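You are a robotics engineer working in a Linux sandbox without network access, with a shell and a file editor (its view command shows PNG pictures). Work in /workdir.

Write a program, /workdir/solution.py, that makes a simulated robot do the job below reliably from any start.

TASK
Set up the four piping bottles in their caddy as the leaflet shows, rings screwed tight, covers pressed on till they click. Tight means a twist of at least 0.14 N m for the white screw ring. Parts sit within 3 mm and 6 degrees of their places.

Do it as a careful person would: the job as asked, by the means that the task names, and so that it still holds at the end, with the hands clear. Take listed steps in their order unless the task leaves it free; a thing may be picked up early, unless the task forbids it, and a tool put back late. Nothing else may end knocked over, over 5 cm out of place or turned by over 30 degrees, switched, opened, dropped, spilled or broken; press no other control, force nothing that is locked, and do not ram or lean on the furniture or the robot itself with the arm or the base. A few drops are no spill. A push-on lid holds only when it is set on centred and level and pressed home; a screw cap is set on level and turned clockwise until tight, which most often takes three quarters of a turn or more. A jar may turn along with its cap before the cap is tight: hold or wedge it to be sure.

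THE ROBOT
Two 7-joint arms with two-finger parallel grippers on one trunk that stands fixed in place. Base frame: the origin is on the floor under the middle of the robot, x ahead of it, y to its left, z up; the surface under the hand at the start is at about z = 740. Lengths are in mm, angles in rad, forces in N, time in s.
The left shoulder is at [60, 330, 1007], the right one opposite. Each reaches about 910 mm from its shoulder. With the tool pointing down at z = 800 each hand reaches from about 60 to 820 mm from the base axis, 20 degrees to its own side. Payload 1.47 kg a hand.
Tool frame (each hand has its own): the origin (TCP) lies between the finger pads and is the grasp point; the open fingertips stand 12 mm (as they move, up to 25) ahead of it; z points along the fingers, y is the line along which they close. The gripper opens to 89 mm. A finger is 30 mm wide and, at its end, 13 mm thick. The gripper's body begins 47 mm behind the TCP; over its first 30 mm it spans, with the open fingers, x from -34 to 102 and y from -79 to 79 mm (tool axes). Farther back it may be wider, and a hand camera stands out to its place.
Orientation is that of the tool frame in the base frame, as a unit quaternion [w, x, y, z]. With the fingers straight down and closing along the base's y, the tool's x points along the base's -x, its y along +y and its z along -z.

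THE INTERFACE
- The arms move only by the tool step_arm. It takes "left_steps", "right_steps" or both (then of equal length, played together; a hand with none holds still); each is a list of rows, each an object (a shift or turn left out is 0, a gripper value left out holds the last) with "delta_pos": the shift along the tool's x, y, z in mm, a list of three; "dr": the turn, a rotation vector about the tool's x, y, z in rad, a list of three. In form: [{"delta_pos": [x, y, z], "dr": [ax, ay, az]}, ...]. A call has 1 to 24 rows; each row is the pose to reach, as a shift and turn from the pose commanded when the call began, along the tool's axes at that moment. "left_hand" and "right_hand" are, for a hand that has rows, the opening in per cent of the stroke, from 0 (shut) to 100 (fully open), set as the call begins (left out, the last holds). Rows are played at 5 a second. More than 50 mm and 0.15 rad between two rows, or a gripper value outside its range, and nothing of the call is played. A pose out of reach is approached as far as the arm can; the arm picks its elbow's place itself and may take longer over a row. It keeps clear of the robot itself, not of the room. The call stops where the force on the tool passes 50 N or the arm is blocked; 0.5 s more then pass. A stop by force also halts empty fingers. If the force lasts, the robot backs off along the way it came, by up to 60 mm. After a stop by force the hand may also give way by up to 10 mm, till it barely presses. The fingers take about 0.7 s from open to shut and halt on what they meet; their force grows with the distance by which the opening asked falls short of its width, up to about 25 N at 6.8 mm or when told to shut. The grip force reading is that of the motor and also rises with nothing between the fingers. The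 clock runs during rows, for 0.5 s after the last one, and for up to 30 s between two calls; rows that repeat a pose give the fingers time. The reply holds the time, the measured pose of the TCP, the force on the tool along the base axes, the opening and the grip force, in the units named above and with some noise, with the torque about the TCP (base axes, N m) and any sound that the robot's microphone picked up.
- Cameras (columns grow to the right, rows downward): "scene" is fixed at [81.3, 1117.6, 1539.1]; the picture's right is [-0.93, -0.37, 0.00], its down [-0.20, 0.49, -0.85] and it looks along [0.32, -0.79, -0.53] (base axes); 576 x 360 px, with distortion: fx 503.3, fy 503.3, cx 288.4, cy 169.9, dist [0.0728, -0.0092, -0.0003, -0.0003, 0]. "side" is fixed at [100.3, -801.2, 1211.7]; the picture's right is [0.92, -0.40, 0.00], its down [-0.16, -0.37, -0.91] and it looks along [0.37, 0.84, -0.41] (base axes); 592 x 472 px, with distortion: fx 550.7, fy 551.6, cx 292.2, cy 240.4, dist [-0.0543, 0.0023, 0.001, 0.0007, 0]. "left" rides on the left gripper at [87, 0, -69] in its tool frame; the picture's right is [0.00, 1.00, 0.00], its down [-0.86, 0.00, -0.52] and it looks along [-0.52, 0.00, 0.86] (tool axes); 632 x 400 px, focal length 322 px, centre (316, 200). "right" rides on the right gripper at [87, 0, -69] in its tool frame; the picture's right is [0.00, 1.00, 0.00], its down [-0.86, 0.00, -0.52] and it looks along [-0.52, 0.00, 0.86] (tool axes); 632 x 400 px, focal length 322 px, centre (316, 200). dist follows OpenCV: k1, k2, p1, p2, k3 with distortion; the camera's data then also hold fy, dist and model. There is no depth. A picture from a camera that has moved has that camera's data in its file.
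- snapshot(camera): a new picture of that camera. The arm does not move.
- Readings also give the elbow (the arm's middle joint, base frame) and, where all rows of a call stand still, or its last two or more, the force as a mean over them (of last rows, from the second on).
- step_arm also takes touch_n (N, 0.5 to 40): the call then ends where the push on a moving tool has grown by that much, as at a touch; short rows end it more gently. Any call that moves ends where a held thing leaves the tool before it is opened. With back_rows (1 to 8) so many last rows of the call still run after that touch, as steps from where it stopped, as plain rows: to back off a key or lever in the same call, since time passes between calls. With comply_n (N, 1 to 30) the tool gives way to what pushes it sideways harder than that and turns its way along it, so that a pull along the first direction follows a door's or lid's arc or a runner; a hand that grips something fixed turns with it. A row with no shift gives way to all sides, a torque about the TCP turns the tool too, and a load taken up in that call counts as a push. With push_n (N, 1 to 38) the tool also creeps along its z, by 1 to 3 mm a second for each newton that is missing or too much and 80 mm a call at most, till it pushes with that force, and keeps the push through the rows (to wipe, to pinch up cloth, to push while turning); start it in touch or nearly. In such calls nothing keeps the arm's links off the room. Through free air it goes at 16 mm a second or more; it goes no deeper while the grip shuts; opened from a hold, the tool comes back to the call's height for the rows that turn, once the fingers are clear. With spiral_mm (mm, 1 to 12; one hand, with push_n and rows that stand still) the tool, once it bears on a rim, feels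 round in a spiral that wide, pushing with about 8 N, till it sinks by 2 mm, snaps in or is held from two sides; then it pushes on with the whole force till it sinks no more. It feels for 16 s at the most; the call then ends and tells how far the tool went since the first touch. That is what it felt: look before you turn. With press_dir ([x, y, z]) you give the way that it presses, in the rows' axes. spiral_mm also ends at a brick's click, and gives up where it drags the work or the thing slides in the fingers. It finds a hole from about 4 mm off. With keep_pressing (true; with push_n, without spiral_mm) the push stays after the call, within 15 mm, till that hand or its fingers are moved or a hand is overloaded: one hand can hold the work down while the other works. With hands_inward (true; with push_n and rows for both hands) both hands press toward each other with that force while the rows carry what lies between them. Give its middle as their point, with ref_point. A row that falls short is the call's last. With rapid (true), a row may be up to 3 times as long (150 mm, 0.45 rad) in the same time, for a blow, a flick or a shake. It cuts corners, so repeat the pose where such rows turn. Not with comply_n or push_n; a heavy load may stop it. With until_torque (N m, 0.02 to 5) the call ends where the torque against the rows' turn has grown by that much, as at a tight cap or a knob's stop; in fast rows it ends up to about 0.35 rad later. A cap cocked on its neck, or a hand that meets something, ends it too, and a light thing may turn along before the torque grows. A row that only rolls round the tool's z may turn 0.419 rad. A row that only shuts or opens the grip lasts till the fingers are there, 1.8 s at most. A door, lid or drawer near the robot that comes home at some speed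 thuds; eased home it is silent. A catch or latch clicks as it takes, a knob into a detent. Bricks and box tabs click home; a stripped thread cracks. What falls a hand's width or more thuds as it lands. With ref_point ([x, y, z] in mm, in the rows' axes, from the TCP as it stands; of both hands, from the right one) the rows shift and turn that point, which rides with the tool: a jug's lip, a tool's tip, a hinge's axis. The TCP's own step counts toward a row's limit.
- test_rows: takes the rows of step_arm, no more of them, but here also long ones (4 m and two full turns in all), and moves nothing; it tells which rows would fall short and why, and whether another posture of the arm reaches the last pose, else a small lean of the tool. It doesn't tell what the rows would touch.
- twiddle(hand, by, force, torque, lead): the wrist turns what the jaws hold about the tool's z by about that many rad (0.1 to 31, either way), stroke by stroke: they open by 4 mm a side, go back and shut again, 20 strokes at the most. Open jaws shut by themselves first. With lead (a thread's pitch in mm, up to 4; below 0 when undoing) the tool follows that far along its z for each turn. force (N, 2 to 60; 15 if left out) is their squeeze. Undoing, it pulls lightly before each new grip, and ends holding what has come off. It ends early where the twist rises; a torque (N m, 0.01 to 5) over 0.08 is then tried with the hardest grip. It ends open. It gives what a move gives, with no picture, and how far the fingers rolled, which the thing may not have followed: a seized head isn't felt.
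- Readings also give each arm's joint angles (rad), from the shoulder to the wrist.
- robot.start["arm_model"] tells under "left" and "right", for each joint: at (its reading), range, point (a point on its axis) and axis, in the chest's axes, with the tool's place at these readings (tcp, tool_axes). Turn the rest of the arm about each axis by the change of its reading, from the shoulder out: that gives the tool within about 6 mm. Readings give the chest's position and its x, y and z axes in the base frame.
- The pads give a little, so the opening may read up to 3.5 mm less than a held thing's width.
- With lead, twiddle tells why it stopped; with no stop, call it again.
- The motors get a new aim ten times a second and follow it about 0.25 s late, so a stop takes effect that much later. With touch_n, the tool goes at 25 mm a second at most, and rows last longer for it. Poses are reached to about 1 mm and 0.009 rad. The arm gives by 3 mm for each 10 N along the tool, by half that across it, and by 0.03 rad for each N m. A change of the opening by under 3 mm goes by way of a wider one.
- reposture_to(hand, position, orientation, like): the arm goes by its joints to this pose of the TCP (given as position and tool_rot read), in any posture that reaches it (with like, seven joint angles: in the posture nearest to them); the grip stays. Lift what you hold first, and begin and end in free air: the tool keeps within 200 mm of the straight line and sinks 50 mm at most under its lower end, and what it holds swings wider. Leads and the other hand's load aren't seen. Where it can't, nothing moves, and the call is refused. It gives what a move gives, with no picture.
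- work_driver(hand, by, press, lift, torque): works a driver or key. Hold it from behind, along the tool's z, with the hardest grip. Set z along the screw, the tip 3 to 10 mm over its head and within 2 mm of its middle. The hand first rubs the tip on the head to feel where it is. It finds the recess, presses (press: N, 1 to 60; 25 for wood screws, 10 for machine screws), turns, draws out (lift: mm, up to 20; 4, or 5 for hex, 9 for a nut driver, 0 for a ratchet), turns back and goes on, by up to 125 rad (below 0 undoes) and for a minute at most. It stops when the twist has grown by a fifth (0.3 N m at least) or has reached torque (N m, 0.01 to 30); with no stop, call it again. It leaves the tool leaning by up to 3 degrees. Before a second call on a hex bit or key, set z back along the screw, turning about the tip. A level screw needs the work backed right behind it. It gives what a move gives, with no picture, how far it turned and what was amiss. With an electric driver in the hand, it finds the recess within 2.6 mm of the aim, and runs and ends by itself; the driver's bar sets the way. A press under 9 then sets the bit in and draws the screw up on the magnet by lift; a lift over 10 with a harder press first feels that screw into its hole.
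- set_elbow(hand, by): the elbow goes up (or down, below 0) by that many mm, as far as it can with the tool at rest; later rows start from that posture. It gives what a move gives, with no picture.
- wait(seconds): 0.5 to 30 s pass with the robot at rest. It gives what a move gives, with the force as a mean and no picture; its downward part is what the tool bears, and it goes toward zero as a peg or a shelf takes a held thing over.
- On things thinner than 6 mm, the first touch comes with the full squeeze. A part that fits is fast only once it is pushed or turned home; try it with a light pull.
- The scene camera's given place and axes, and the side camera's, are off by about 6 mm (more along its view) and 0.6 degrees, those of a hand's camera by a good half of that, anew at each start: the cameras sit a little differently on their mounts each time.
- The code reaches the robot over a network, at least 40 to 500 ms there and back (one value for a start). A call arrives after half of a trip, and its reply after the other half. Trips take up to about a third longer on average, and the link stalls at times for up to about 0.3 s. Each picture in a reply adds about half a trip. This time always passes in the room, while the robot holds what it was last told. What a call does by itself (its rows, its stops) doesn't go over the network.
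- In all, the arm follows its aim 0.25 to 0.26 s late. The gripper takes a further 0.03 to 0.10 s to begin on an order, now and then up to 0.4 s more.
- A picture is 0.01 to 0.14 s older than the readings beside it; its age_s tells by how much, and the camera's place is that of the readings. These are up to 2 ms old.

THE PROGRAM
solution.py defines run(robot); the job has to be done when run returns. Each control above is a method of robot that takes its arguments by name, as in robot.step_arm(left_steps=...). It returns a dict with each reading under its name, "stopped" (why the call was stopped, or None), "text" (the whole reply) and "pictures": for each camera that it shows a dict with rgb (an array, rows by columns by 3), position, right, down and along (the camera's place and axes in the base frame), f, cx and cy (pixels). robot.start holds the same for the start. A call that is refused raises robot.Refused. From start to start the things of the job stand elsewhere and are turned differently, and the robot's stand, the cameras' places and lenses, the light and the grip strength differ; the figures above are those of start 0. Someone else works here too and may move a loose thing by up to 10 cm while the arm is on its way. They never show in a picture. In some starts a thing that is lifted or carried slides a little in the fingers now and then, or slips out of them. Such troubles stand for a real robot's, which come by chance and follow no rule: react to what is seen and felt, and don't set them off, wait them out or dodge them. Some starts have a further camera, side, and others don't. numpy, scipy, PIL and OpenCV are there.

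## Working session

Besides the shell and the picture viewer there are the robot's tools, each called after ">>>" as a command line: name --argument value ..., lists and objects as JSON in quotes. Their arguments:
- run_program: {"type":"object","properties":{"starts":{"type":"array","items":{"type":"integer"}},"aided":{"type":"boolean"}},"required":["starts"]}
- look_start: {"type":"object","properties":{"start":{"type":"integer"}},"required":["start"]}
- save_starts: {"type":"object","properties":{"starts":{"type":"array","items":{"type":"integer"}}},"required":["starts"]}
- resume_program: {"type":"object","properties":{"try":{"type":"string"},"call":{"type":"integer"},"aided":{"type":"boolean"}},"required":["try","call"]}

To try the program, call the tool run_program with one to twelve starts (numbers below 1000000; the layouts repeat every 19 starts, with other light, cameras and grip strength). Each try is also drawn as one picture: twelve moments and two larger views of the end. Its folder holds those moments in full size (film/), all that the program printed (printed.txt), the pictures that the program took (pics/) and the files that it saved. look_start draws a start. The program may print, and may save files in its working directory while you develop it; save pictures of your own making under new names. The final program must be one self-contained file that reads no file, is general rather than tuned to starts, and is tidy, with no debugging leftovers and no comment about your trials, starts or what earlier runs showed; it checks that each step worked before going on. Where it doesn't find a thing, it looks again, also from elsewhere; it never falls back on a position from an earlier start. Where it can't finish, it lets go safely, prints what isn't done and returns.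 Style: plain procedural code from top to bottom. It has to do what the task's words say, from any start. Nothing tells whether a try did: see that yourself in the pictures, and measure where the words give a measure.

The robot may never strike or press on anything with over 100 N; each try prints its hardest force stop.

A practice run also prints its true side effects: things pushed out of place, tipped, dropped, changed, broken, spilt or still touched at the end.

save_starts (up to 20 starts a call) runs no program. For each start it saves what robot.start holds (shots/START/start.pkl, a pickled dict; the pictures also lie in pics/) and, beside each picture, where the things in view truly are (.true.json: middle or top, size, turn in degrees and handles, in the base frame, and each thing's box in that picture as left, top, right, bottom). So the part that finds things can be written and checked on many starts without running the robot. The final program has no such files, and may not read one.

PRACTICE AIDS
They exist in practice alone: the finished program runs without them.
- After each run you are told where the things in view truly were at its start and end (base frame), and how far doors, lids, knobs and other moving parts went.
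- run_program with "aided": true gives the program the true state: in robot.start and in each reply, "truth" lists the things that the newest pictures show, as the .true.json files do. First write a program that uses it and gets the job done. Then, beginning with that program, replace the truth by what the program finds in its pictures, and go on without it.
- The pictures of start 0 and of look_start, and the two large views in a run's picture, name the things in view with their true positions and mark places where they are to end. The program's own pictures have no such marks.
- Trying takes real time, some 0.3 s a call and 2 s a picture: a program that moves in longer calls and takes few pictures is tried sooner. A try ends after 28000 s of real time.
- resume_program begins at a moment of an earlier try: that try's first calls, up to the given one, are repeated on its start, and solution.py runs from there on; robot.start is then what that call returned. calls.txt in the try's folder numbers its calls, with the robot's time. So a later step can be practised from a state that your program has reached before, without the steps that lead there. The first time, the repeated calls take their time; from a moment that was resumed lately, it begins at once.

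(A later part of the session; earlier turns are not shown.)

```bash
cd /workdir && cat src/a_head.py src/d_motion.py
```

```text
"""Sets up four piping bottles in their caddy, in the leaflet's order.

The steps are: each bottle into the pocket of its colour, a nozzle on each
bottle, a ring screwed tight over each nozzle, the cover of the bottle's colour
pressed on till it snaps. Things are found by matching the edges of simple
solid models in the pictures of the two hand cameras.
Lengths are in mm, angles in rad, forces in N.
"""
import contextlib
import functools
import itertools

import cv2
import numpy as np
from scipy import ndimage, optimize, spatial
from scipy.spatial.transform import Rotation

UP = np.array([0.0, 0.0, 1.0])
FLAVOURS = ("toffee", "chocolate", "raspberry", "pistachio")
STEPS = ("bottle", "nozzle", "ring", "cover")

# A part's frame has its origin in the middle of its foot and z up its axis.
# wall: (height, half width, corner radius); bore: (height, radius);
# marks: sharp edges round the part, given like the wall's rows.
SHAPES = {
    "bottle": {
        "wall": [(0, 22, 5), (80, 22, 5), (88, 13.5, 6), (88.1, 12, 12), (105, 12, 12),
                 (105.1, 7.5, 7.5), (112, 7.3, 7.3), (114.4, 6, 6)],
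        "bore": [(0, 0)],
        "marks": [(0, 22, 5), (68, 22, 5), (80, 22, 5), (105.1, 7.5, 7.5), (114.4, 6, 6), (114.4, 4.5, 4.5)],
        "step": 3.0},
    "nozzle": {
        "wall": [(0, 11.2, 11.2), (1, 11.2, 11.2), (1.1, 9.5, 9.5), (11, 9.1, 9.1), (31.7, 4.5, 4.5)],
        "bore": [(0, 8.5), (6, 8.3), (6.1, 0)],
        "marks": [(1, 11.2, 11.2), (0, 8.5, 8.5), (1.1, 9.5, 9.5), (31.7, 3.0, 3.0)],
        "step": 2.0},
    "ring": {
        "wall": [(0, 16.9, 16.9), (16, 16.9, 16.9), (18.4, 16.2, 16.2)],
        "bore": [(0, 13.5), (14.5, 13.5), (14.6, 9.8), (18.4, 9.8)],
        "marks": [(0, 16.9, 16.9), (0, 13.5, 13.5), (18.4, 16.2, 16.2), (18.4, 9.8, 9.8)],
        "step": 3.0},
    "cover": {
        "wall": [(0, 12.5, 12.5), (4, 12.5, 12.5), (5, 12, 12), (30, 11.6, 11.6), (33.3, 9.5, 9.5)],
        "bore": [(0, 10), (6, 10), (6.1, 0)],
        "marks": [(0, 12.5, 12.5), (0, 10, 10), (33.3, 9.5, 9.5)],
        "step": 2.5},
}

# The caddy's frame has its origin in the middle of its foot, x along the row of pockets.
CADDY_SIZE = (304.0, 76.0, 42.0)
POCKET_X = (-112.8, -37.6, 37.6, 112.8)
POCKET_MOUTH = 50.8
POCKET_FLOOR = 8.0
STRIP_Y, STRIP_SIZE = -31.6, (56.0, 8.8)

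# How a thing can rest: tilt of its axis, height of its middle, and the period and number of headings to try.
STANCES = {
    "caddy": [(0, 21, np.pi, 90)],
    "bottle": [(0, 57.2, np.pi / 2, 9), (np.pi / 2, 22, 2 * np.pi, 48)],
    "nozzle": [(0, 15.9, 0, 1), (1.79, 7.8, 2 * np.pi, 24)],
    "ring": [(0, 9.2, 0, 1), (np.pi / 2, 16.9, np.pi, 12)],
    "cover": [(0, 16.7, 0, 1), (np.pi / 2, 12.1, np.pi, 12)],
}
# The score from which a find is taken for true.
SURE = {"bottle": 0.45, "cover": 0.5, "ring": 0.47, "nozzle": 0.4}
# How much the gleams on a nozzle count beside its edges.
GLEAM = 0.4
# Colours as log(red / green), log(blue / green) and log brightness, all against the table's.
TINTS = {
    "bottle": dict(zip(FLAVOURS, [(0.45, -0.51, -0.47), (0.17, -0.06, -0.98), (0.61, 0.23, -0.26), (-0.11, -0.49, -0.27)])),
    "cover": dict(zip(FLAVOURS, [(0.53, -0.88, -0.46), (0.34, -0.28, -0.87), (0.44, 0.19, -0.01), (-0.47, -0.61, -0.52)])),
    "caddy": dict(zip(FLAVOURS, [(0.33, -0.5, 0.11), (0.24, -0.15, -0.19), (0.25, 0.13, 0.35), (-0.37, -0.47, 0.0)])),
    "nozzle": {None: (0.02, -0.02, -0.25)},
    "ring": {None: (0.01, -0.02, 0.13)},
}
CELL, BORDER = 2.0, 82
WORKSPACE = (120, 920, -720, 600)

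# A hand's pose is (x, y, z, yaw, lean); the lean is about the line along which the fingers close.
SIDE = {"left": 1, "right": -1}
SHOULDER = {"left": np.array([60.0, 330.0, 1007.0]), "right": np.array([60.0, -330.0, 1007.0])}
CAMERA = np.array([87.0, 0.0, -69.0])
FULL_GAP = 88.9
CRUISE = 245.0
PAD = 15.0
LEAN_RANGE = (-0.6, 1.17)

# For each kind: its width between the fingers, the height on it of the pads' middle, the height of its
# foot over the bottle's when it is put on, how far above its seat it can first touch anything, and the
# tilt from which it rights itself on the table.
WIDTH = {"bottle": 44.0, "nozzle": 19.5, "ring": 33.5, "cover": 24.0}
GRIP_HEIGHT = {"bottle": 69.0, "nozzle": 15.0, "ring": 14.0, "cover": 21.0}
SEAT = {"nozzle": 106.0, "ring": 101.0, "cover": 110.0}
ENTRY = {"bottle": 34.0, "nozzle": 8.5, "ring": 37.0, "cover": 28.0}
RIGHTING = {"bottle": 0.03, "nozzle": 0.42, "ring": 0.3, "cover": 0.1}
TIGHT_RING_SEAT = 92.0
RING_TORQUE, RING_PITCH = 0.2, 2.0

world = {"table": 740.0, "caddy": None, "pockets": {}, "stacks": {flavour: [] for flavour in FLAVOURS},
         "things": [], "clutter": np.zeros((0, 3)), "ground": None, "mount": {}, "grey": {},
         "reading": None, "snaps": 0}


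# ---------------------------------------------------------------- geometry

def turn(vector):
    return Rotation.from_rotvec(vector).as_matrix()


def unit(v):
    return v / (np.linalg.norm(v, axis=-1, keepdims=True) + 1e-12)


def wrap(angle, period=2 * np.pi):
    return (angle + period / 2) % period - period / 2


def heading(thing):
    return np.arctan2(thing["R"][1, 0], thing["R"][0, 0])


def height(kind):
    return CADDY_SIZE[2] if kind == "caddy" else SHAPES[kind]["wall"][-1][0]


def is_lying(thing):
    return abs(thing["R"][2, 2]) < 0.7


def point_of(thing, local):
    return thing["p"] + np.asarray(local, float) @ thing["R"].T


def middle(thing):
    return point_of(thing, UP * height(thing["kind"]) / 2)


# ---------------------------------------------------------------- moving

def tool_axes(pose):
    return turn(UP * pose[3]) @ turn([0, pose[4], 0]) @ np.diag([-1.0, 1.0, -1.0])


def raised(pose, by):
    return pose + np.array([0, 0, by, 0, 0])


def at_height(pose, z):
    return raised(pose, z - pose[2])


def wrist(hand, pose):
    """The wrist's place as seen from the shoulder, before its offset toward the shoulder."""
    return pose[:3] - 247 * tool_axes(pose)[:, 2] - SHOULDER[hand]


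def bearing(hand, pose):
    return np.arctan2(*wrist(hand, pose)[1::-1])


def twist(hand, pose):
    """How far the last joint is turned from the end of its range, roughly."""
    return (SIDE[hand] * (pose[3] - bearing(hand, pose)) + 0.25) % (2 * np.pi) - 0.25


def in_reach(hand, pose):
    """Whether the pose suits the arm, with some way left to its limits and to both arms' pedestals."""
    way, along = wrist(hand, pose), tool_axes(pose)[:, 2]
    stretch = np.linalg.norm(way - 76 * unit(way - along * (way @ along)))
    spots = np.array([pose[:3], way + SHOULDER[hand]])
    own, other = (np.linalg.norm((spots - SHOULDER[name])[:, :2], axis=1).min() for name in (hand, other_hand(hand)))
    return stretch < 636 and own > 165 and other > 230 and 0.1 < twist(hand, pose) < 5.6


def nearest_hand(point):
    return min(SIDE, key=lambda hand: np.linalg.norm(point - SHOULDER[hand]))


def other_hand(hand):
    return "left" if hand == "right" else "right"


def reading(hand, name):
    return world["reading"][f"{hand}_{name}"]


def measured(hand):
    """The hand's pose as last read, and its axes; the yaw tells how the wrist is wound."""
    axes = Rotation.from_quat(np.roll(reading(hand, "tool_rot"), -1)).as_matrix()
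    pose = np.array([*reading(hand, "position"), np.arctan2(-axes[0, 1], axes[1, 1]),
                     np.arctan2(axes[2, 0], -axes[2, 2])])
    wound = bearing(hand, pose) + SIDE[hand] * (reading(hand, "joint angles")[6] + 2.9)
    pose[3] = wound + wrap(pose[3] - wound)
    return pose, axes


def rows_through(hand, poses):
    start, axes = measured(hand)
    return [{"delta_pos": ((pose[:3] - start[:3]) @ axes).tolist(),
             "dr": Rotation.from_matrix(axes.T @ tool_axes(pose)).as_rotvec().tolist()} for pose in poses]


def step(robot, hand, rows, gap=None, **options):
    """Plays rows with one hand; returns why the call was stopped, or None."""
    if gap is not None:
        options[hand + "_hand"] = float(np.clip(100 * gap / FULL_GAP, 0, 100))
    world["reading"] = robot.step_arm(**{hand + "_steps": rows}, **options)
    world["snaps"] += "snap" in world["reading"]["text"]
    return world["reading"]["stopped"]


def move(robot, hand, goal, gap=None, stride=40.0, winding=False, **options):
    """Moves straight to a pose, turning the short way unless winding; returns why it stopped, or None."""
    for _ in range(8):
        start = measured(hand)[0]
        way = goal - start
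        way[3] = way[3] if winding else wrap(way[3])
        count = int(max(np.linalg.norm(way[:3]) / stride, np.abs(way[3:]).sum() / 0.13)) + 1
        rows = rows_through(hand, [start + way * k / count for k in range(1, min(count, 22) + 1)])
        stopped = step(robot, hand, rows + rows[-1:], gap, **options)
        if stopped or count <= 22 or "out of reach" in world["reading"]["text"]:
            break
    return stopped


def settle(robot, hand, goal):
    """Corrects the hand's place until it reads as asked."""
    for _ in range(6):
        error = goal[:3] - measured(hand)[0][:3]
        if np.hypot(*error[:2]) < 0.6 and abs(error[2]) < 1.2:
            return
        move(robot, hand, goal - np.append(0.2 * error, [0, 0]))


def set_gap(robot, hand, gap):
    """Opens or shuts the fingers with the hand at rest; returns the opening reached."""
    step(robot, hand, [{"delta_pos": [0, 0, 0]}] * 5, gap)
    return reading(hand, "finger_gap")


def wound_up(hand, pose):
    """The same pose, with the yaw that lies within the wrist's range."""
    return np.array([*pose[:3], bearing(hand, pose) + SIDE[hand] * twist(hand, pose), pose[4]])


def straighten(robot, hand):
    """Swings a strayed elbow back over the line from shoulder to wrist, where the joints have most play."""
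    joints, pose = reading(hand, "joint angles"), measured(hand)[0]
    if abs(joints[2]) < 0.6:
        return
    if abs(joints[2]) > 1.0:
        move(robot, hand, raised(pose, 45))
    like = [-SIDE[hand] * bearing(hand, pose), 0, 0, *joints[3:]]
    with contextlib.suppress(robot.Refused):
        world["reading"] = robot.reposture_to(hand=hand, position=reading(hand, "position"),
                                              orientation=reading(hand, "tool_rot"), like=list(map(float, like)))
    log('straighten', hand, joints[:3], reading(hand, "joint angles")[:3])


def is_over(hand, pose):
    return np.linalg.norm((measured(hand)[0] - pose)[:2]) < 25


def cross(robot, hand, goal, gap=None):
    """Goes up clear of the things on the table and across to a pose; tells whether it got there."""
    for _ in range(2):
        start = measured(hand)[0]
        safe = min(goal[2], world["table"] + CRUISE - 25)
        if start[2] < safe - 10:
            move(robot, hand, at_height(start, safe))
        straighten(robot, hand)
        stopped = move(robot, hand, wound_up(hand, goal), gap, winding=True)
        if stopped or is_over(hand, goal):
            break
    if not stopped:
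        straighten(robot, hand)
    log('cross', hand, goal, stopped) if not is_over(hand, goal) else 0
    return is_over(hand, goal)


def park_pose(hand):
    return np.array([280.0, 500.0 * SIDE[hand], world["table"] + 340, 1.2 * SIDE[hand], 0.0])


def park(robot, hand):
    return is_over(hand, park_pose(hand)) or cross(robot, hand, park_pose(hand))


def travel(robot, hand, goal, gap=None):
    """Goes to a pose with the other hand out of the way; tells whether it got there."""
    return park(robot, other_hand(hand)) and cross(robot, hand, goal, gap)


def look(robot, hand):
    picture = robot.snapshot(camera=hand)["pictures"][hand]
    pose, axes = measured(hand)
    return make_view(picture, hand, pose[:3], axes, reading(hand, "finger_gap"))


def viewpoint(hand, point, turned, lean, z):
    """A pose at height z from which the camera sees a point clear of the fingers; None if out of reach."""
    point = np.array(point, float)
    for _ in range(8):
        pose = np.array([*point[:2], z, 0, lean])
        for _ in range(3):
            pose[3] = bearing(hand, pose) + SIDE[hand] * turned
            axes = tool_axes(pose)
            ray, camera = axes @ [-0.38, 0, 0.925], axes @ CAMERA
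            pose[:3] = point + ray * (z + camera[2] - point[2]) / ray[2] - camera
        if in_reach(hand, pose):
            return pose
        point[:2] += 20 * unit(SHOULDER[hand][:2] + (350, 0) - point[:2])
    return None


def look_from(robot, hand, poses):
    """Takes a picture from each of the poses that isn't None."""
    views = []
    for pose in poses:
        if pose is not None and travel(robot, hand, pose, FULL_GAP):
            views.append(look(robot, hand))
    return views


def survey(robot, shift=0.0):
    """Pictures of the whole table from both hands; shift gives other viewpoints."""
    views = []
    rows = [(270, 0.3), (420, 0.15), (560, 0.0), (700, -0.2)]
    for hand, columns in (("left", (430, 240, 50)), ("right", (-120, -330, -540))):
        stops = [(x, y + shift, lean) for k, y in enumerate(columns) for x, lean in rows[::(-1) ** k]]
        views += look_from(robot, hand, [viewpoint(hand, (x, y, world["table"]), 0.3, lean, world["table"] + CRUISE)
                                         for x, y, lean in stops])
    return views
```

>>> run_program --starts '[76,80,82,83,84,86,87,90,91,92,93,94]'

```text
start 76: the program ran to its end; ended at 1847 s after 697 calls; force stops 0; side effects: none; picture: runs/020_start76/film.png
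truly, at the start (base frame, mm): bottle caddy middle [404.0, 111.0, 761.0], turned 89.0 degrees; toffee bottle middle [638.0, -55.0, 798.0], turned -138.0 degrees; steel star nozzle middle [665.0, -273.0, 748.0], turned -171.0 degrees; chocolate bottle middle [418.0, 433.0, 798.0], turned -113.0 degrees; steel star nozzle middle [438.0, -309.0, 760.0], turned 25.0 degrees; raspberry bottle middle [642.0, 140.0, 798.0], turned 156.0 degrees; steel star nozzle middle [325.0, -17.0, 756.0], turned 9.0 degrees; pistachio bottle middle [350.0, 327.0, 798.0], turned 94.0 degrees; steel star nozzle middle [567.0, 22.0, 756.0], turned 61.0 degrees; white screw ring middle [362.0, -95.0, 749.0], turned 80.0 degrees; orange tip cover middle [439.0, -90.0, 757.0], turned -10.0 degrees; white screw ring middle [486.0, -18.0, 749.0], turned -172.0 degrees; brown tip cover middle [665.0, -188.0, 757.0], turned -26.0 degrees; white screw ring middle [447.0, -377.0, 749.0], turned -179.0 degrees; pink tip cover middle [592.0, -378.0, 757.0], turned -92.0 degrees; white screw ring middle [569.0, -77.0, 749.0], turned -115.0 degrees
truly, at the end (base frame, mm): bottle caddy middle [404.0, 111.0, 761.0], turned 89.0 degrees; toffee bottle middle [401.0, -2.0, 806.0], turned 179.0 degrees; steel star nozzle middle [401.0, -2.0, 870.0], turned 78.0 degrees; chocolate bottle middle [403.0, 74.0, 806.0], turned -90.0 degrees; steel star nozzle middle [404.0, 149.0, 870.0], turned 112.0 degrees; raspberry bottle middle [405.0, 149.0, 806.0], turned 179.0 degrees; steel star nozzle middle [403.0, 74.0, 870.0], turned 12.0 degrees; pistachio bottle middle [407.0, 223.0, 806.0], turned -1.0 degrees; steel star nozzle middle [407.0, 223.0, 870.0], turned 92.0 degrees; white screw ring middle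 [403.0, 74.0, 849.0], turned -146.0 degrees; orange tip cover middle [401.0, -2.0, 875.0], turned -106.0 degrees; white screw ring middle [407.0, 223.0, 849.0], turned 157.0 degrees; brown tip cover middle [403.0, 74.0, 875.0], turned -21.0 degrees; white screw ring middle [401.0, -2.0, 849.0], turned -37.0 degrees; pink tip cover middle [405.0, 149.0, 875.0], turned -4.0 degrees; white screw ring middle [405.0, 149.0, 849.0], turned 102.0 degrees
All four bottles are set up.

start 80: the program ran to its end; ended at 1681 s after 625 calls; force stops 0; side effects: none; picture: runs/020_start80/film.png
truly, at the start (base frame, mm): bottle caddy middle [494.0, 98.0, 761.0], turned -68.0 degrees; toffee bottle middle [570.0, 294.0, 798.0], turned 11.0 degrees; steel star nozzle middle [514.0, -165.0, 756.0], turned -165.0 degrees; chocolate bottle middle [676.0, 278.0, 798.0], turned -26.0 degrees; steel star nozzle middle [561.0, -385.0, 760.0], turned 110.0 degrees; raspberry bottle middle [667.0, 118.0, 798.0], turned 97.0 degrees; steel star nozzle middle [628.0, -102.0, 756.0], turned 81.0 degrees; pistachio bottle middle [736.0, 72.0, 798.0], turned -64.0 degrees; steel star nozzle middle [662.0, -57.0, 756.0], turned -106.0 degrees; white screw ring middle [489.0, -262.0, 753.0], turned -134.0 degrees; orange tip cover middle [515.0, -102.0, 757.0], turned 69.0 degrees; white screw ring middle [727.0, -118.0, 749.0], turned 88.0 degrees; brown tip cover middle [447.0, -143.0, 757.0], turned 115.0 degrees; white screw ring middle [510.0, -486.0, 749.0], turned 155.0 degrees; pink tip cover middle [816.0, -365.0, 757.0], turned 160.0 degrees; white screw ring middle [621.0, -318.0, 753.0], turned 55.0 degrees
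truly, at the end (base frame, mm): bottle caddy middle [494.0, 98.0, 761.0], turned -68.0 degrees; toffee bottle middle [451.0, 202.0, 806.0], turned 23.0 degrees; steel star nozzle middle [508.0, 64.0, 870.0], turned -108.0 degrees; chocolate bottle middle [479.0, 133.0, 806.0], turned 22.0 degrees; steel star nozzle middle [537.0, -6.0, 870.0], turned 168.0 degrees; raspberry bottle middle [509.0, 63.0, 806.0], turned -158.0 degrees; steel star nozzle middle [479.0, 133.0, 870.0], turned 152.0 degrees; pistachio bottle middle [537.0, -6.0, 806.0], turned 23.0 degrees; steel star nozzle middle [451.0, 202.0, 870.0], turned 6.0 degrees; white screw ring middle [479.0, 133.0, 849.0], turned 42.0 degrees; orange tip cover middle [451.0, 202.0, 875.0], turned 34.0 degrees; white screw ring middle [451.0, 202.0, 849.0], turned -124.0 degrees; brown tip cover middle [479.0, 133.0, 875.0], turned 134.0 degrees; white screw ring middle [537.0, -6.0, 849.0], turned -13.0 degrees; pink tip cover middle [509.0, 63.0, 875.0], turned 135.0 degrees; white screw ring middle [509.0, 63.0, 849.0], turned -137.0 degrees
All four bottles are set up.

start 82: the program ran to its end; ended at 2419 s after 1006 calls; force stops 0; side effects: none; picture: runs/020_start82/film.png
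truly, at the start (base frame, mm): bottle caddy middle [364.0, 64.0, 761.0], turned 121.0 degrees; toffee bottle middle [420.0, -141.0, 798.0], turned -133.0 degrees; steel star nozzle middle [619.0, -448.0, 756.0], turned -63.0 degrees; chocolate bottle middle [546.0, -4.0, 798.0], turned 59.0 degrees; steel star nozzle middle [371.0, -602.0, 753.0], turned 49.0 degrees; raspberry bottle middle [520.0, -176.0, 798.0], turned -40.0 degrees; steel star nozzle middle [565.0, -106.0, 756.0], turned -162.0 degrees; pistachio bottle middle [521.0, 145.0, 798.0], turned -111.0 degrees; steel star nozzle middle [425.0, -202.0, 756.0], turned 80.0 degrees; white screw ring middle [341.0, -409.0, 753.0], turned -105.0 degrees; orange tip cover middle [614.0, -321.0, 757.0], turned 18.0 degrees; white screw ring middle [262.0, -143.0, 749.0], turned -9.0 degrees; brown tip cover middle [622.0, -167.0, 757.0], turned 131.0 degrees; white screw ring middle [279.0, -334.0, 749.0], turned 56.0 degrees; pink tip cover middle [318.0, -507.0, 757.0], turned 37.0 degrees; white screw ring middle [298.0, -224.0, 749.0], turned 50.0 degrees
truly, at the end (base frame, mm): bottle caddy middle [364.0, 64.0, 761.0], turned 121.0 degrees; toffee bottle middle [422.0, -32.0, 806.0], turned -59.0 degrees; steel star nozzle middle [384.0, 33.0, 870.0], turned 126.0 degrees; chocolate bottle middle [383.0, 32.0, 806.0], turned 121.0 degrees; steel star nozzle middle [421.0, -32.0, 870.0], turned 102.0 degrees; raspberry bottle middle [344.0, 97.0, 806.0], turned 31.0 degrees; steel star nozzle middle [305.0, 161.0, 870.0], turned -165.0 degrees; pistachio bottle middle [306.0, 161.0, 806.0], turned -59.0 degrees; steel star nozzle middle [345.0, 97.0, 870.0], turned 115.0 degrees; white screw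 ring middle [422.0, -32.0, 849.0], turned -173.0 degrees; orange tip cover middle [422.0, -32.0, 875.0], turned 166.0 degrees; white screw ring middle [306.0, 161.0, 849.0], turned 147.0 degrees; brown tip cover middle [383.0, 32.0, 875.0], turned 135.0 degrees; white screw ring middle [383.0, 32.0, 849.0], turned -87.0 degrees; pink tip cover middle [344.0, 97.0, 875.0], turned 136.0 degrees; white screw ring middle [344.0, 97.0, 849.0], turned -139.0 degrees
All four bottles are set up.

start 83: the program ran to its end; ended at 2027 s after 758 calls; force stops 0; side effects: none; picture: runs/020_start83/film.png
truly, at the start (base frame, mm): bottle caddy middle [392.0, 229.0, 761.0], turned 56.0 degrees; toffee bottle middle [502.0, -1.0, 798.0], turned 10.0 degrees; steel star nozzle middle [315.0, 7.0, 756.0], turned -155.0 degrees; chocolate bottle middle [588.0, 153.0, 798.0], turned 94.0 degrees; steel star nozzle middle [297.0, -168.0, 756.0], turned -117.0 degrees; raspberry bottle middle [588.0, -100.0, 798.0], turned -120.0 degrees; steel star nozzle middle [566.0, 38.0, 756.0], turned 109.0 degrees; pistachio bottle middle [438.0, 38.0, 798.0], turned -2.0 degrees; steel star nozzle middle [360.0, -337.0, 760.0], turned -144.0 degrees; white screw ring middle [657.0, -279.0, 749.0], turned 41.0 degrees; orange tip cover middle [599.0, -264.0, 757.0], turned -91.0 degrees; white screw ring middle [257.0, 25.0, 749.0], turned -36.0 degrees; brown tip cover middle [595.0, -194.0, 757.0], turned 32.0 degrees; white screw ring middle [482.0, -82.0, 749.0], turned 38.0 degrees; pink tip cover middle [528.0, -453.0, 757.0], turned -170.0 degrees; white screw ring middle [279.0, -282.0, 749.0], turned 16.0 degrees
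truly, at the end (base frame, mm): bottle caddy middle [392.0, 229.0, 761.0], turned 56.0 degrees; toffee bottle middle [328.0, 137.0, 806.0], turned 56.0 degrees; steel star nozzle middle [413.0, 261.0, 870.0], turned -84.0 degrees; chocolate bottle middle [371.0, 198.0, 806.0], turned 146.0 degrees; steel star nozzle middle [371.0, 198.0, 870.0], turned -88.0 degrees; raspberry bottle middle [412.0, 261.0, 806.0], turned -124.0 degrees; steel star nozzle middle [455.0, 323.0, 870.0], turned 134.0 degrees; pistachio bottle middle [455.0, 323.0, 806.0], turned 56.0 degrees; steel star nozzle middle [328.0, 136.0, 870.0], turned -73.0 degrees; white screw ring middle [371.0, 198.0, 849.0], turned -122.0 degrees; orange tip cover middle [328.0, 137.0, 875.0], turned -48.0 degrees; white screw ring middle [455.0, 323.0, 849.0], turned 160.0 degrees; brown tip cover middle [371.0, 198.0, 875.0], turned 28.0 degrees; white screw ring middle [412.0, 261.0, 849.0], turned -169.0 degrees; pink tip cover middle [412.0, 261.0, 875.0], turned -80.0 degrees; white screw ring middle [328.0, 137.0, 849.0], turned -148.0 degrees
All four bottles are set up.

start 84: the program crashed; ended at 2319 s after 1097 calls; force stops 0; side effects: none; picture: runs/020_start84/film.png
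truly, at the start (base frame, mm): bottle caddy middle [403.0, 18.0, 761.0], turned -90.0 degrees; toffee bottle middle [552.0, 264.0, 798.0], turned 104.0 degrees; steel star nozzle middle [490.0, -10.0, 756.0], turned -115.0 degrees; chocolate bottle middle [450.0, 260.0, 798.0], turned 179.0 degrees; steel star nozzle middle [382.0, -162.0, 748.0], turned 72.0 degrees; raspberry bottle middle [315.0, -122.0, 798.0], turned 161.0 degrees; steel star nozzle middle [599.0, 23.0, 756.0], turned -32.0 degrees; pistachio bottle middle [719.0, 184.0, 798.0], turned 58.0 degrees; steel star nozzle middle [600.0, -455.0, 748.0], turned 2.0 degrees; white screw ring middle [703.0, -395.0, 749.0], turned 146.0 degrees; orange tip cover middle [572.0, -27.0, 757.0], turned 46.0 degrees; white screw ring middle [558.0, -352.0, 753.0], turned -178.0 degrees; brown tip cover middle [539.0, -429.0, 757.0], turned -64.0 degrees; white screw ring middle [325.0, -371.0, 749.0], turned 29.0 degrees; pink tip cover middle [411.0, -279.0, 761.0], turned -122.0 degrees; white screw ring middle [502.0, -98.0, 749.0], turned -67.0 degrees
truly, at the end (base frame, mm): bottle caddy middle [403.0, 18.0, 761.0], turned -91.0 degrees; toffee bottle middle [404.0, 130.0, 806.0], turned -1.0 degrees; steel star nozzle middle [404.0, 55.0, 870.0], turned 65.0 degrees; chocolate bottle middle [404.0, 55.0, 806.0], turned -90.0 degrees; steel star nozzle middle [382.0, -162.0, 748.0], turned 72.0 degrees; raspberry bottle middle [403.0, -20.0, 806.0], turned 179.0 degrees; steel star nozzle middle [405.0, 130.0, 870.0], turned -63.0 degrees; pistachio bottle middle [402.0, -95.0, 806.0], turned -91.0 degrees; steel star nozzle middle [403.0, -20.0, 870.0], turned -106.0 degrees; white screw ring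 middle [703.0, -395.0, 749.0], turned 146.0 degrees; orange tip cover middle [572.0, -27.0, 757.0], turned 46.0 degrees; white screw ring middle [558.0, -352.0, 753.0], turned -178.0 degrees; brown tip cover middle [539.0, -429.0, 757.0], turned -64.0 degrees; white screw ring middle [325.0, -371.0, 749.0], turned 29.0 degrees; pink tip cover middle [411.0, -279.0, 761.0], turned -122.0 degrees; white screw ring middle [502.0, -98.0, 749.0], turned -67.0 degrees
Traceback (most recent call last):
  File "solution.py", line 1631, in run
    (_MAIN or _run)(robot)
    ~~~~~~~~~~~~~~~^^^^^^^
  File "solution.py", line 1564, in run
    do_job(robot)
    ~~~~~~^^^^^^^
  File "solution.py", line 1553, in do_job
    set_up(robot, kind, flavour)
    ~~~~~~^^^^^^^^^^^^^^^^^^^^^^
  File "solution.py", line 1444, in set_up
    mark(kind, flavour)
    ~~~~^^^^^^^^^^^^^^^
  File "solution.py", line 1610, in mark
    mark('end'); raise SystemError('watchdog')
                 ^^^^^^^^^^^^^^^^^^^^^^^^^^^^^
SystemError: watchdog

start 86: the program crashed; ended at 2594 s after 1112 calls; force stops 0; side effects: none; picture: runs/020_start86/film.png
truly, at the start (base frame, mm): bottle caddy middle [421.0, -57.0, 761.0], turned -97.0 degrees; toffee bottle middle [634.0, 119.0, 798.0], turned -31.0 degrees; steel star nozzle middle [805.0, -324.0, 756.0], turned -16.0 degrees; chocolate bottle middle [638.0, 37.0, 798.0], turned 22.0 degrees; steel star nozzle middle [743.0, -244.0, 756.0], turned 77.0 degrees; raspberry bottle middle [542.0, 310.0, 798.0], turned -150.0 degrees; steel star nozzle middle [496.0, -484.0, 756.0], turned -85.0 degrees; pistachio bottle middle [690.0, -52.0, 798.0], turned -172.0 degrees; steel star nozzle middle [598.0, -392.0, 760.0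], turned 172.0 degrees; white screw ring middle [612.0, -261.0, 753.0], turned 77.0 degrees; orange tip cover middle [711.0, -191.0, 757.0], turned -162.0 degrees; white screw ring middle [518.0, -107.0, 749.0], turned 50.0 degrees; brown tip cover middle [663.0, -111.0, 757.0], turned 19.0 degrees; white screw ring middle [598.0, -68.0, 749.0], turned 112.0 degrees; pink tip cover middle [752.0, -368.0, 757.0], turned 39.0 degrees; white screw ring middle [387.0, -266.0, 749.0], turned -66.0 degrees
truly, at the end (base frame, mm): bottle caddy middle [421.0, -57.0, 761.0], turned -97.0 degrees; toffee bottle middle [435.0, 55.0, 806.0], turned -97.0 degrees; steel star nozzle middle [406.0, -168.0, 870.0], turned 8.0 degrees; chocolate bottle middle [426.0, -20.0, 806.0], turned 84.0 degrees; steel star nozzle middle [436.0, 55.0, 870.0], turned 110.0 degrees; raspberry bottle middle [416.0, -94.0, 806.0], turned -96.0 degrees; steel star nozzle middle [417.0, -94.0, 870.0], turned -32.0 degrees; pistachio bottle middle [406.0, -168.0, 806.0], turned -97.0 degrees; steel star nozzle middle [426.0, -20.0, 870.0], turned -104.0 degrees; white screw ring middle [416.0, -94.0, 849.0], turned 153.0 degrees; orange tip cover middle [435.0, 55.0, 875.0], turned -124.0 degrees; white screw ring middle [426.0, -20.0, 849.0], turned 64.0 degrees; brown tip cover middle [479.0, -45.0, 760.0], turned 36.0 degrees; white screw ring middle [435.0, 55.0, 849.0], turned -98.0 degrees; pink tip cover middle [600.0, -92.0, 752.0], turned -101.0 degrees; white screw ring middle [406.0, -168.0, 849.0], turned 7.0 degrees
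Traceback (most recent call last):
  File "solution.py", line 1631, in run
    (_MAIN or _run)(robot)
    ~~~~~~~~~~~~~~~^^^^^^^
  File "solution.py", line 1564, in run
    do_job(robot)
    ~~~~~~^^^^^^^
  File "solution.py", line 1553, in do_job
    set_up(robot, kind, flavour)
    ~~~~~~^^^^^^^^^^^^^^^^^^^^^^
  File "solution.py", line 1444, in set_up
    mark(kind, flavour)
    ~~~~^^^^^^^^^^^^^^^
  File "solution.py", line 1610, in mark
    mark('end'); raise SystemError('watchdog')
                 ^^^^^^^^^^^^^^^^^^^^^^^^^^^^^
SystemError: watchdog

start 87: the program ran to its end; ended at 1709 s after 671 calls; force stops 0; side effects: none; picture: runs/020_start87/film.png
truly, at the start (base frame, mm): bottle caddy middle [305.0, 30.0, 761.0], turned -87.0 degrees; toffee bottle middle [484.0, -6.0, 798.0], turned -37.0 degrees; steel star nozzle middle [481.0, -78.0, 756.0], turned 5.0 degrees; chocolate bottle middle [495.0, 212.0, 798.0], turned 107.0 degrees; steel star nozzle middle [619.0, 41.0, 756.0], turned -5.0 degrees; raspberry bottle middle [578.0, 286.0, 798.0], turned 92.0 degrees; steel star nozzle middle [512.0, 56.0, 756.0], turned -150.0 degrees; pistachio bottle middle [404.0, 260.0, 798.0], turned 168.0 degrees; steel star nozzle middle [554.0, -121.0, 756.0], turned -121.0 degrees; white screw ring middle [610.0, -20.0, 749.0], turned -55.0 degrees; orange tip cover middle [521.0, -278.0, 761.0], turned 62.0 degrees; white screw ring middle [333.0, -209.0, 753.0], turned -113.0 degrees; brown tip cover middle [404.0, -132.0, 757.0], turned -124.0 degrees; white screw ring middle [395.0, -345.0, 753.0], turned 144.0 degrees; pink tip cover middle [565.0, -439.0, 757.0], turned 166.0 degrees; white screw ring middle [320.0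, -437.0, 749.0], turned 173.0 degrees
truly, at the end (base frame, mm): bottle caddy middle [305.0, 30.0, 761.0], turned -87.0 degrees; toffee bottle middle [299.0, 142.0, 806.0], turned 3.0 degrees; steel star nozzle middle [307.0, -8.0, 870.0], turned -9.0 degrees; chocolate bottle middle [304.0, 67.0, 806.0], turned -177.0 degrees; steel star nozzle middle [304.0, 66.0, 870.0], turned -77.0 degrees; raspberry bottle middle [307.0, -8.0, 806.0], turned 93.0 degrees; steel star nozzle middle [299.0, 143.0, 870.0], turned -135.0 degrees; pistachio bottle middle [311.0, -82.0, 806.0], turned -177.0 degrees; steel star nozzle middle [311.0, -82.0, 870.0], turned -87.0 degrees; white screw ring middle [299.0, 142.0, 849.0], turned 118.0 degrees; orange tip cover middle [299.0, 142.0, 875.0], turned 80.0 degrees; white screw ring middle [304.0, 67.0, 849.0], turned 60.0 degrees; brown tip cover middle [304.0, 67.0, 875.0], turned 115.0 degrees; white screw ring middle [307.0, -8.0, 849.0], turned -29.0 degrees; pink tip cover middle [307.0, -8.0, 875.0], turned -85.0 degrees; white screw ring middle [311.0, -82.0, 849.0], turned -25.0 degrees
All four bottles are set up.

start 90: the program ran to its end; ended at 2482 s after 1129 calls; force stops 0; side effects: none; picture: runs/020_start90/film.png
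truly, at the start (base frame, mm): bottle caddy middle [271.0, 96.0, 761.0], turned -92.0 degrees; toffee bottle middle [547.0, 225.0, 798.0], turned 102.0 degrees; steel star nozzle middle [393.0, -41.0, 756.0], turned 176.0 degrees; chocolate bottle middle [423.0, 256.0, 798.0], turned 52.0 degrees; steel star nozzle middle [572.0, -324.0, 756.0], turned -103.0 degrees; raspberry bottle middle [346.0, 410.0, 798.0], turned -76.0 degrees; steel star nozzle middle [452.0, -364.0, 753.0], turned -11.0 degrees; pistachio bottle middle [558.0, 305.0, 798.0], turned -79.0 degrees; steel star nozzle middle [420.0, -316.0, 760.0], turned 169.0 degrees; white screw ring middle [342.0, -97.0, 749.0], turned 149.0 degrees; orange tip cover middle [240.0, -421.0, 757.0], turned -70.0 degrees; white screw ring middle [204.0, -228.0, 749.0], turned 122.0 degrees; brown tip cover middle [296.0, -444.0, 757.0], turned 48.0 degrees; white screw ring middle [464.0, 54.0, 749.0], turned 40.0 degrees; pink tip cover middle [492.0, -6.0, 757.0], turned -8.0 degrees; white screw ring middle [247.0, -143.0, 749.0], turned 96.0 degrees
truly, at the end (base frame, mm): bottle caddy middle [271.0, 96.0, 761.0], turned -92.0 degrees; toffee bottle middle [275.0, 208.0, 806.0], turned -3.0 degrees; steel star nozzle middle [276.0, 209.0, 870.0], turned 163.0 degrees; chocolate bottle middle [272.0, 134.0, 806.0], turned 88.0 degrees; steel star nozzle middle [269.0, 58.0, 870.0], turned -88.0 degrees; raspberry bottle middle [269.0, 59.0, 806.0], turned -92.0 degrees; steel star nozzle middle [266.0, -17.0, 870.0], turned -116.0 degrees; pistachio bottle middle [266.0, -17.0, 806.0], turned -2.0 degrees; steel star nozzle middle [272.0, 134.0, 870.0], turned -131.0 degrees; white screw ring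 middle [275.0, 208.0, 849.0], turned -44.0 degrees; orange tip cover middle [272.0, 169.0, 799.0], turned -19.0 degrees; white screw ring middle [266.0, -17.0, 849.0], turned -82.0 degrees; brown tip cover middle [272.0, 134.0, 875.0], turned 123.0 degrees; white screw ring middle [272.0, 134.0, 849.0], turned -178.0 degrees; pink tip cover middle [269.0, 59.0, 875.0], turned -21.0 degrees; white screw ring middle [269.0, 59.0, 849.0], turned -127.0 degrees
Not in place or not fast: toffee cover.

start 91: the program ran to its end; ended at 1814 s after 697 calls; force stops 0; side effects: none; picture: runs/020_start91/film.png
truly, at the start (base frame, mm): bottle caddy middle [469.0, 65.0, 761.0], turned 78.0 degrees; toffee bottle middle [591.0, 69.0, 798.0], turned 151.0 degrees; steel star nozzle middle [588.0, -174.0, 756.0], turned -153.0 degrees; chocolate bottle middle [675.0, 51.0, 798.0], turned 66.0 degrees; steel star nozzle middle [385.0, -131.0, 756.0], turned -129.0 degrees; raspberry bottle middle [659.0, 169.0, 798.0], turned -83.0 degrees; steel star nozzle middle [495.0, -149.0, 756.0], turned -45.0 degrees; pistachio bottle middle [494.0, 296.0, 798.0], turned -78.0 degrees; steel star nozzle middle [797.0, -217.0, 756.0], turned 11.0 degrees; white screw ring middle [621.0, -64.0, 749.0], turned 33.0 degrees; orange tip cover middle [639.0, -485.0, 757.0], turned 146.0 degrees; white screw ring middle [380.0, -453.0, 749.0], turned -23.0 degrees; brown tip cover middle [493.0, -480.0, 757.0], turned 53.0 degrees; white screw ring middle [351.0, -229.0, 749.0], turned -9.0 degrees; pink tip cover middle [464.0, -314.0, 761.0], turned -177.0 degrees; white screw ring middle [712.0, -125.0, 749.0], turned -172.0 degrees
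truly, at the end (base frame, mm): bottle caddy middle [469.0, 65.0, 761.0], turned 78.0 degrees; toffee bottle middle [445.0, -44.0, 806.0], turned 168.0 degrees; steel star nozzle middle [461.0, 29.0, 870.0], turned -103.0 degrees; chocolate bottle middle [461.0, 29.0, 806.0], turned -12.0 degrees; steel star nozzle middle [493.0, 175.0, 870.0], turned -127.0 degrees; raspberry bottle middle [477.0, 102.0, 806.0], turned -12.0 degrees; steel star nozzle middle [477.0, 102.0, 870.0], turned -44.0 degrees; pistachio bottle middle [493.0, 176.0, 806.0], turned -12.0 degrees; steel star nozzle middle [446.0, -44.0, 870.0], turned 14.0 degrees; white screw ring middle [493.0, 176.0, 849.0], turned -164.0 degrees; orange tip cover middle [445.0, -44.0, 875.0], turned -140.0 degrees; white screw ring middle [445.0, -44.0, 849.0], turned -117.0 degrees; brown tip cover middle [461.0, 29.0, 875.0], turned 126.0 degrees; white screw ring middle [461.0, 29.0, 849.0], turned 148.0 degrees; pink tip cover middle [477.0, 102.0, 875.0], turned -146.0 degrees; white screw ring middle [477.0, 102.0, 849.0], turned -44.0 degrees
All four bottles are set up.

start 92: the program ran to its end; ended at 1774 s after 754 calls; force stops 0; side effects: none; picture: runs/020_start92/film.png
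truly, at the start (base frame, mm): bottle caddy middle [345.0, 18.0, 761.0], turned -94.0 degrees; toffee bottle middle [482.0, -66.0, 798.0], turned -83.0 degrees; steel star nozzle middle [493.0, -438.0, 756.0], turned -89.0 degrees; chocolate bottle middle [642.0, 261.0, 798.0], turned -32.0 degrees; steel star nozzle middle [284.0, -371.0, 756.0], turned 42.0 degrees; raspberry bottle middle [584.0, 375.0, 798.0], turned -111.0 degrees; steel star nozzle middle [332.0, -446.0, 756.0], turned -116.0 degrees; pistachio bottle middle [297.0, 279.0, 798.0], turned 98.0 degrees; steel star nozzle middle [257.0, -261.0, 756.0], turned -79.0 degrees; white screw ring middle [470.0, -209.0, 753.0], turned 1.0 degrees; orange tip cover middle [265.0, -195.0, 757.0], turned -14.0 degrees; white screw ring middle [472.0, -130.0, 749.0], turned -133.0 degrees; brown tip cover middle [499.0, 36.0, 757.0], turned 174.0 degrees; white screw ring middle [623.0, 63.0, 749.0], turned -65.0 degrees; pink tip cover middle [698.0, -286.0, 757.0], turned 64.0 degrees; white screw ring middle [623.0, -243.0, 749.0], turned 107.0 degrees
truly, at the end (base frame, mm): bottle caddy middle [345.0, 18.0, 761.0], turned -94.0 degrees; toffee bottle middle [353.0, 130.0, 806.0], turned -94.0 degrees; steel star nozzle middle [342.0, -19.0, 870.0], turned -2.0 degrees; chocolate bottle middle [347.0, 55.0, 806.0], turned -4.0 degrees; steel star nozzle middle [348.0, 55.0, 870.0], turned -116.0 degrees; raspberry bottle middle [342.0, -19.0, 806.0], turned -94.0 degrees; steel star nozzle middle [336.0, -95.0, 870.0], turned -2.0 degrees; pistachio bottle middle [337.0, -95.0, 806.0], turned 176.0 degrees; steel star nozzle middle [352.0, 129.0, 870.0], turned -25.0 degrees; white screw ring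 middle [342.0, -19.0, 849.0], turned -96.0 degrees; orange tip cover middle [353.0, 130.0, 875.0], turned -32.0 degrees; white screw ring middle [347.0, 55.0, 849.0], turned 62.0 degrees; brown tip cover middle [347.0, 55.0, 875.0], turned 163.0 degrees; white screw ring middle [353.0, 130.0, 849.0], turned 71.0 degrees; pink tip cover middle [342.0, -19.0, 875.0], turned 129.0 degrees; white screw ring middle [337.0, -95.0, 849.0], turned -42.0 degrees
All four bottles are set up.

start 93: the program ran to its end; ended at 1641 s after 650 calls; force stops 0; side effects: none; picture: runs/020_start93/film.png
truly, at the start (base frame, mm): bottle caddy middle [542.0, -35.0, 761.0], turned -89.0 degrees; toffee bottle middle [656.0, 117.0, 798.0], turned 30.0 degrees; steel star nozzle middle [557.0, -312.0, 760.0], turned -136.0 degrees; chocolate bottle middle [594.0, 228.0, 798.0], turned -163.0 degrees; steel star nozzle middle [630.0, -266.0, 760.0], turned -172.0 degrees; raspberry bottle middle [515.0, 356.0, 798.0], turned 138.0 degrees; steel star nozzle middle [492.0, -398.0, 760.0], turned 112.0 degrees; pistachio bottle middle [774.0, 107.0, 798.0], turned -155.0 degrees; steel star nozzle middle [462.0, -166.0, 756.0], turned -65.0 degrees; white screw ring middle [633.0, -371.0, 753.0], turned -143.0 degrees; orange tip cover middle [465.0, -68.0, 757.0], turned -54.0 degrees; white screw ring middle [550.0, -391.0, 753.0], turned -57.0 degrees; brown tip cover middle [503.0, -272.0, 761.0], turned -69.0 degrees; white screw ring middle [607.0, -483.0, 749.0], turned 136.0 degrees; pink tip cover middle [828.0, -453.0, 757.0], turned -57.0 degrees; white screw ring middle [745.0, -96.0, 749.0], turned 137.0 degrees
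truly, at the end (base frame, mm): bottle caddy middle [543.0, -35.0, 761.0], turned -89.0 degrees; toffee bottle middle [539.0, 77.0, 806.0], turned 3.0 degrees; steel star nozzle middle [544.0, -72.0, 870.0], turned -134.0 degrees; chocolate bottle middle [542.0, 3.0, 806.0], turned -89.0 degrees; steel star nozzle middle [541.0, 3.0, 870.0], turned 161.0 degrees; raspberry bottle middle [544.0, -72.0, 806.0], turned -179.0 degrees; steel star nozzle middle [545.0, -148.0, 870.0], turned -172.0 degrees; pistachio bottle middle [545.0, -147.0, 806.0], turned -178.0 degrees; steel star nozzle middle [539.0, 77.0, 870.0], turned -28.0 degrees; white screw ring middle [539.0, 77.0, 849.0], turned 134.0 degrees; orange tip cover middle [539.0, 77.0, 875.0], turned -16.0 degrees; white screw ring middle [542.0, 3.0, 849.0], turned 144.0 degrees; brown tip cover middle [542.0, 3.0, 875.0], turned -42.0 degrees; white screw ring middle [544.0, -72.0, 849.0], turned 6.0 degrees; pink tip cover middle [544.0, -72.0, 875.0], turned -12.0 degrees; white screw ring middle [545.0, -147.0, 849.0], turned -1.0 degrees
All four bottles are set up.

start 94: the program crashed; ended at 1651 s after 953 calls; force stops 0; side effects: none; picture: runs/020_start94/film.png
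truly, at the start (base frame, mm): bottle caddy middle [272.0, 15.0, 761.0], turned 91.0 degrees; toffee bottle middle [392.0, 271.0, 798.0], turned -77.0 degrees; steel star nozzle middle [419.0, -12.0, 756.0], turned -5.0 degrees; chocolate bottle middle [503.0, 304.0, 798.0], turned -71.0 degrees; steel star nozzle middle [346.0, -212.0, 748.0], turned -177.0 degrees; raspberry bottle middle [434.0, 74.0, 798.0], turned -150.0 degrees; steel star nozzle middle [540.0, 125.0, 756.0], turned -112.0 degrees; pistachio bottle middle [304.0, 277.0, 798.0], turned -81.0 degrees; steel star nozzle middle [228.0, -381.0, 756.0], turned -9.0 degrees; white screw ring middle [591.0, -104.0, 749.0], turned -45.0 degrees; orange tip cover middle [596.0, -398.0, 757.0], turned -172.0 degrees; white screw ring middle [597.0, -267.0, 749.0], turned 174.0 degrees; brown tip cover middle [225.0, -185.0, 757.0], turned -90.0 degrees; white screw ring middle [253.0, -480.0, 749.0], turned 61.0 degrees; pink tip cover middle [533.0, -114.0, 757.0], turned 8.0 degrees; white screw ring middle [446.0, -115.0, 749.0], turned -152.0 degrees
truly, at the end (base frame, mm): bottle caddy middle [272.0, 15.0, 761.0], turned 91.0 degrees; toffee bottle middle [274.0, -98.0, 806.0], turned 1.0 degrees; steel star nozzle middle [271.0, 52.0, 870.0], turned 41.0 degrees; chocolate bottle middle [272.0, -23.0, 806.0], turned -89.0 degrees; steel star nozzle middle [272.0, -22.0, 870.0], turned 110.0 degrees; raspberry bottle middle [271.0, 52.0, 806.0], turned -89.0 degrees; steel star nozzle middle [271.0, 128.0, 870.0], turned -97.0 degrees; pistachio bottle middle [271.0, 128.0, 806.0], turned -89.0 degrees; steel star nozzle middle [228.0, -381.0, 756.0], turned -9.0 degrees; white screw ring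 middle [591.0, -104.0, 749.0], turned -45.0 degrees; orange tip cover middle [596.0, -398.0, 757.0], turned -172.0 degrees; white screw ring middle [597.0, -267.0, 749.0], turned 174.0 degrees; brown tip cover middle [225.0, -185.0, 757.0], turned -90.0 degrees; white screw ring middle [253.0, -480.0, 749.0], turned 61.0 degrees; pink tip cover middle [533.0, -114.0, 757.0], turned 8.0 degrees; white screw ring middle [446.0, -115.0, 749.0], turned -152.0 degrees
Traceback (most recent call last):
  File "solution.py", line 1631, in run
    (_MAIN or _run)(robot)
    ~~~~~~~~~~~~~~~^^^^^^^
  File "solution.py", line 1564, in run
    do_job(robot)
    ~~~~~~^^^^^^^
  File "solution.py", line 1553, in do_job
    set_up(robot, kind, flavour)
    ~~~~~~^^^^^^^^^^^^^^^^^^^^^^
  File "solution.py", line 1444, in set_up
    mark(kind, flavour)
    ~~~~^^^^^^^^^^^^^^^
  File "solution.py", line 1610, in mark
    mark('end'); raise SystemError('watchdog')
                 ^^^^^^^^^^^^^^^^^^^^^^^^^^^^^
SystemError: watchdog
```

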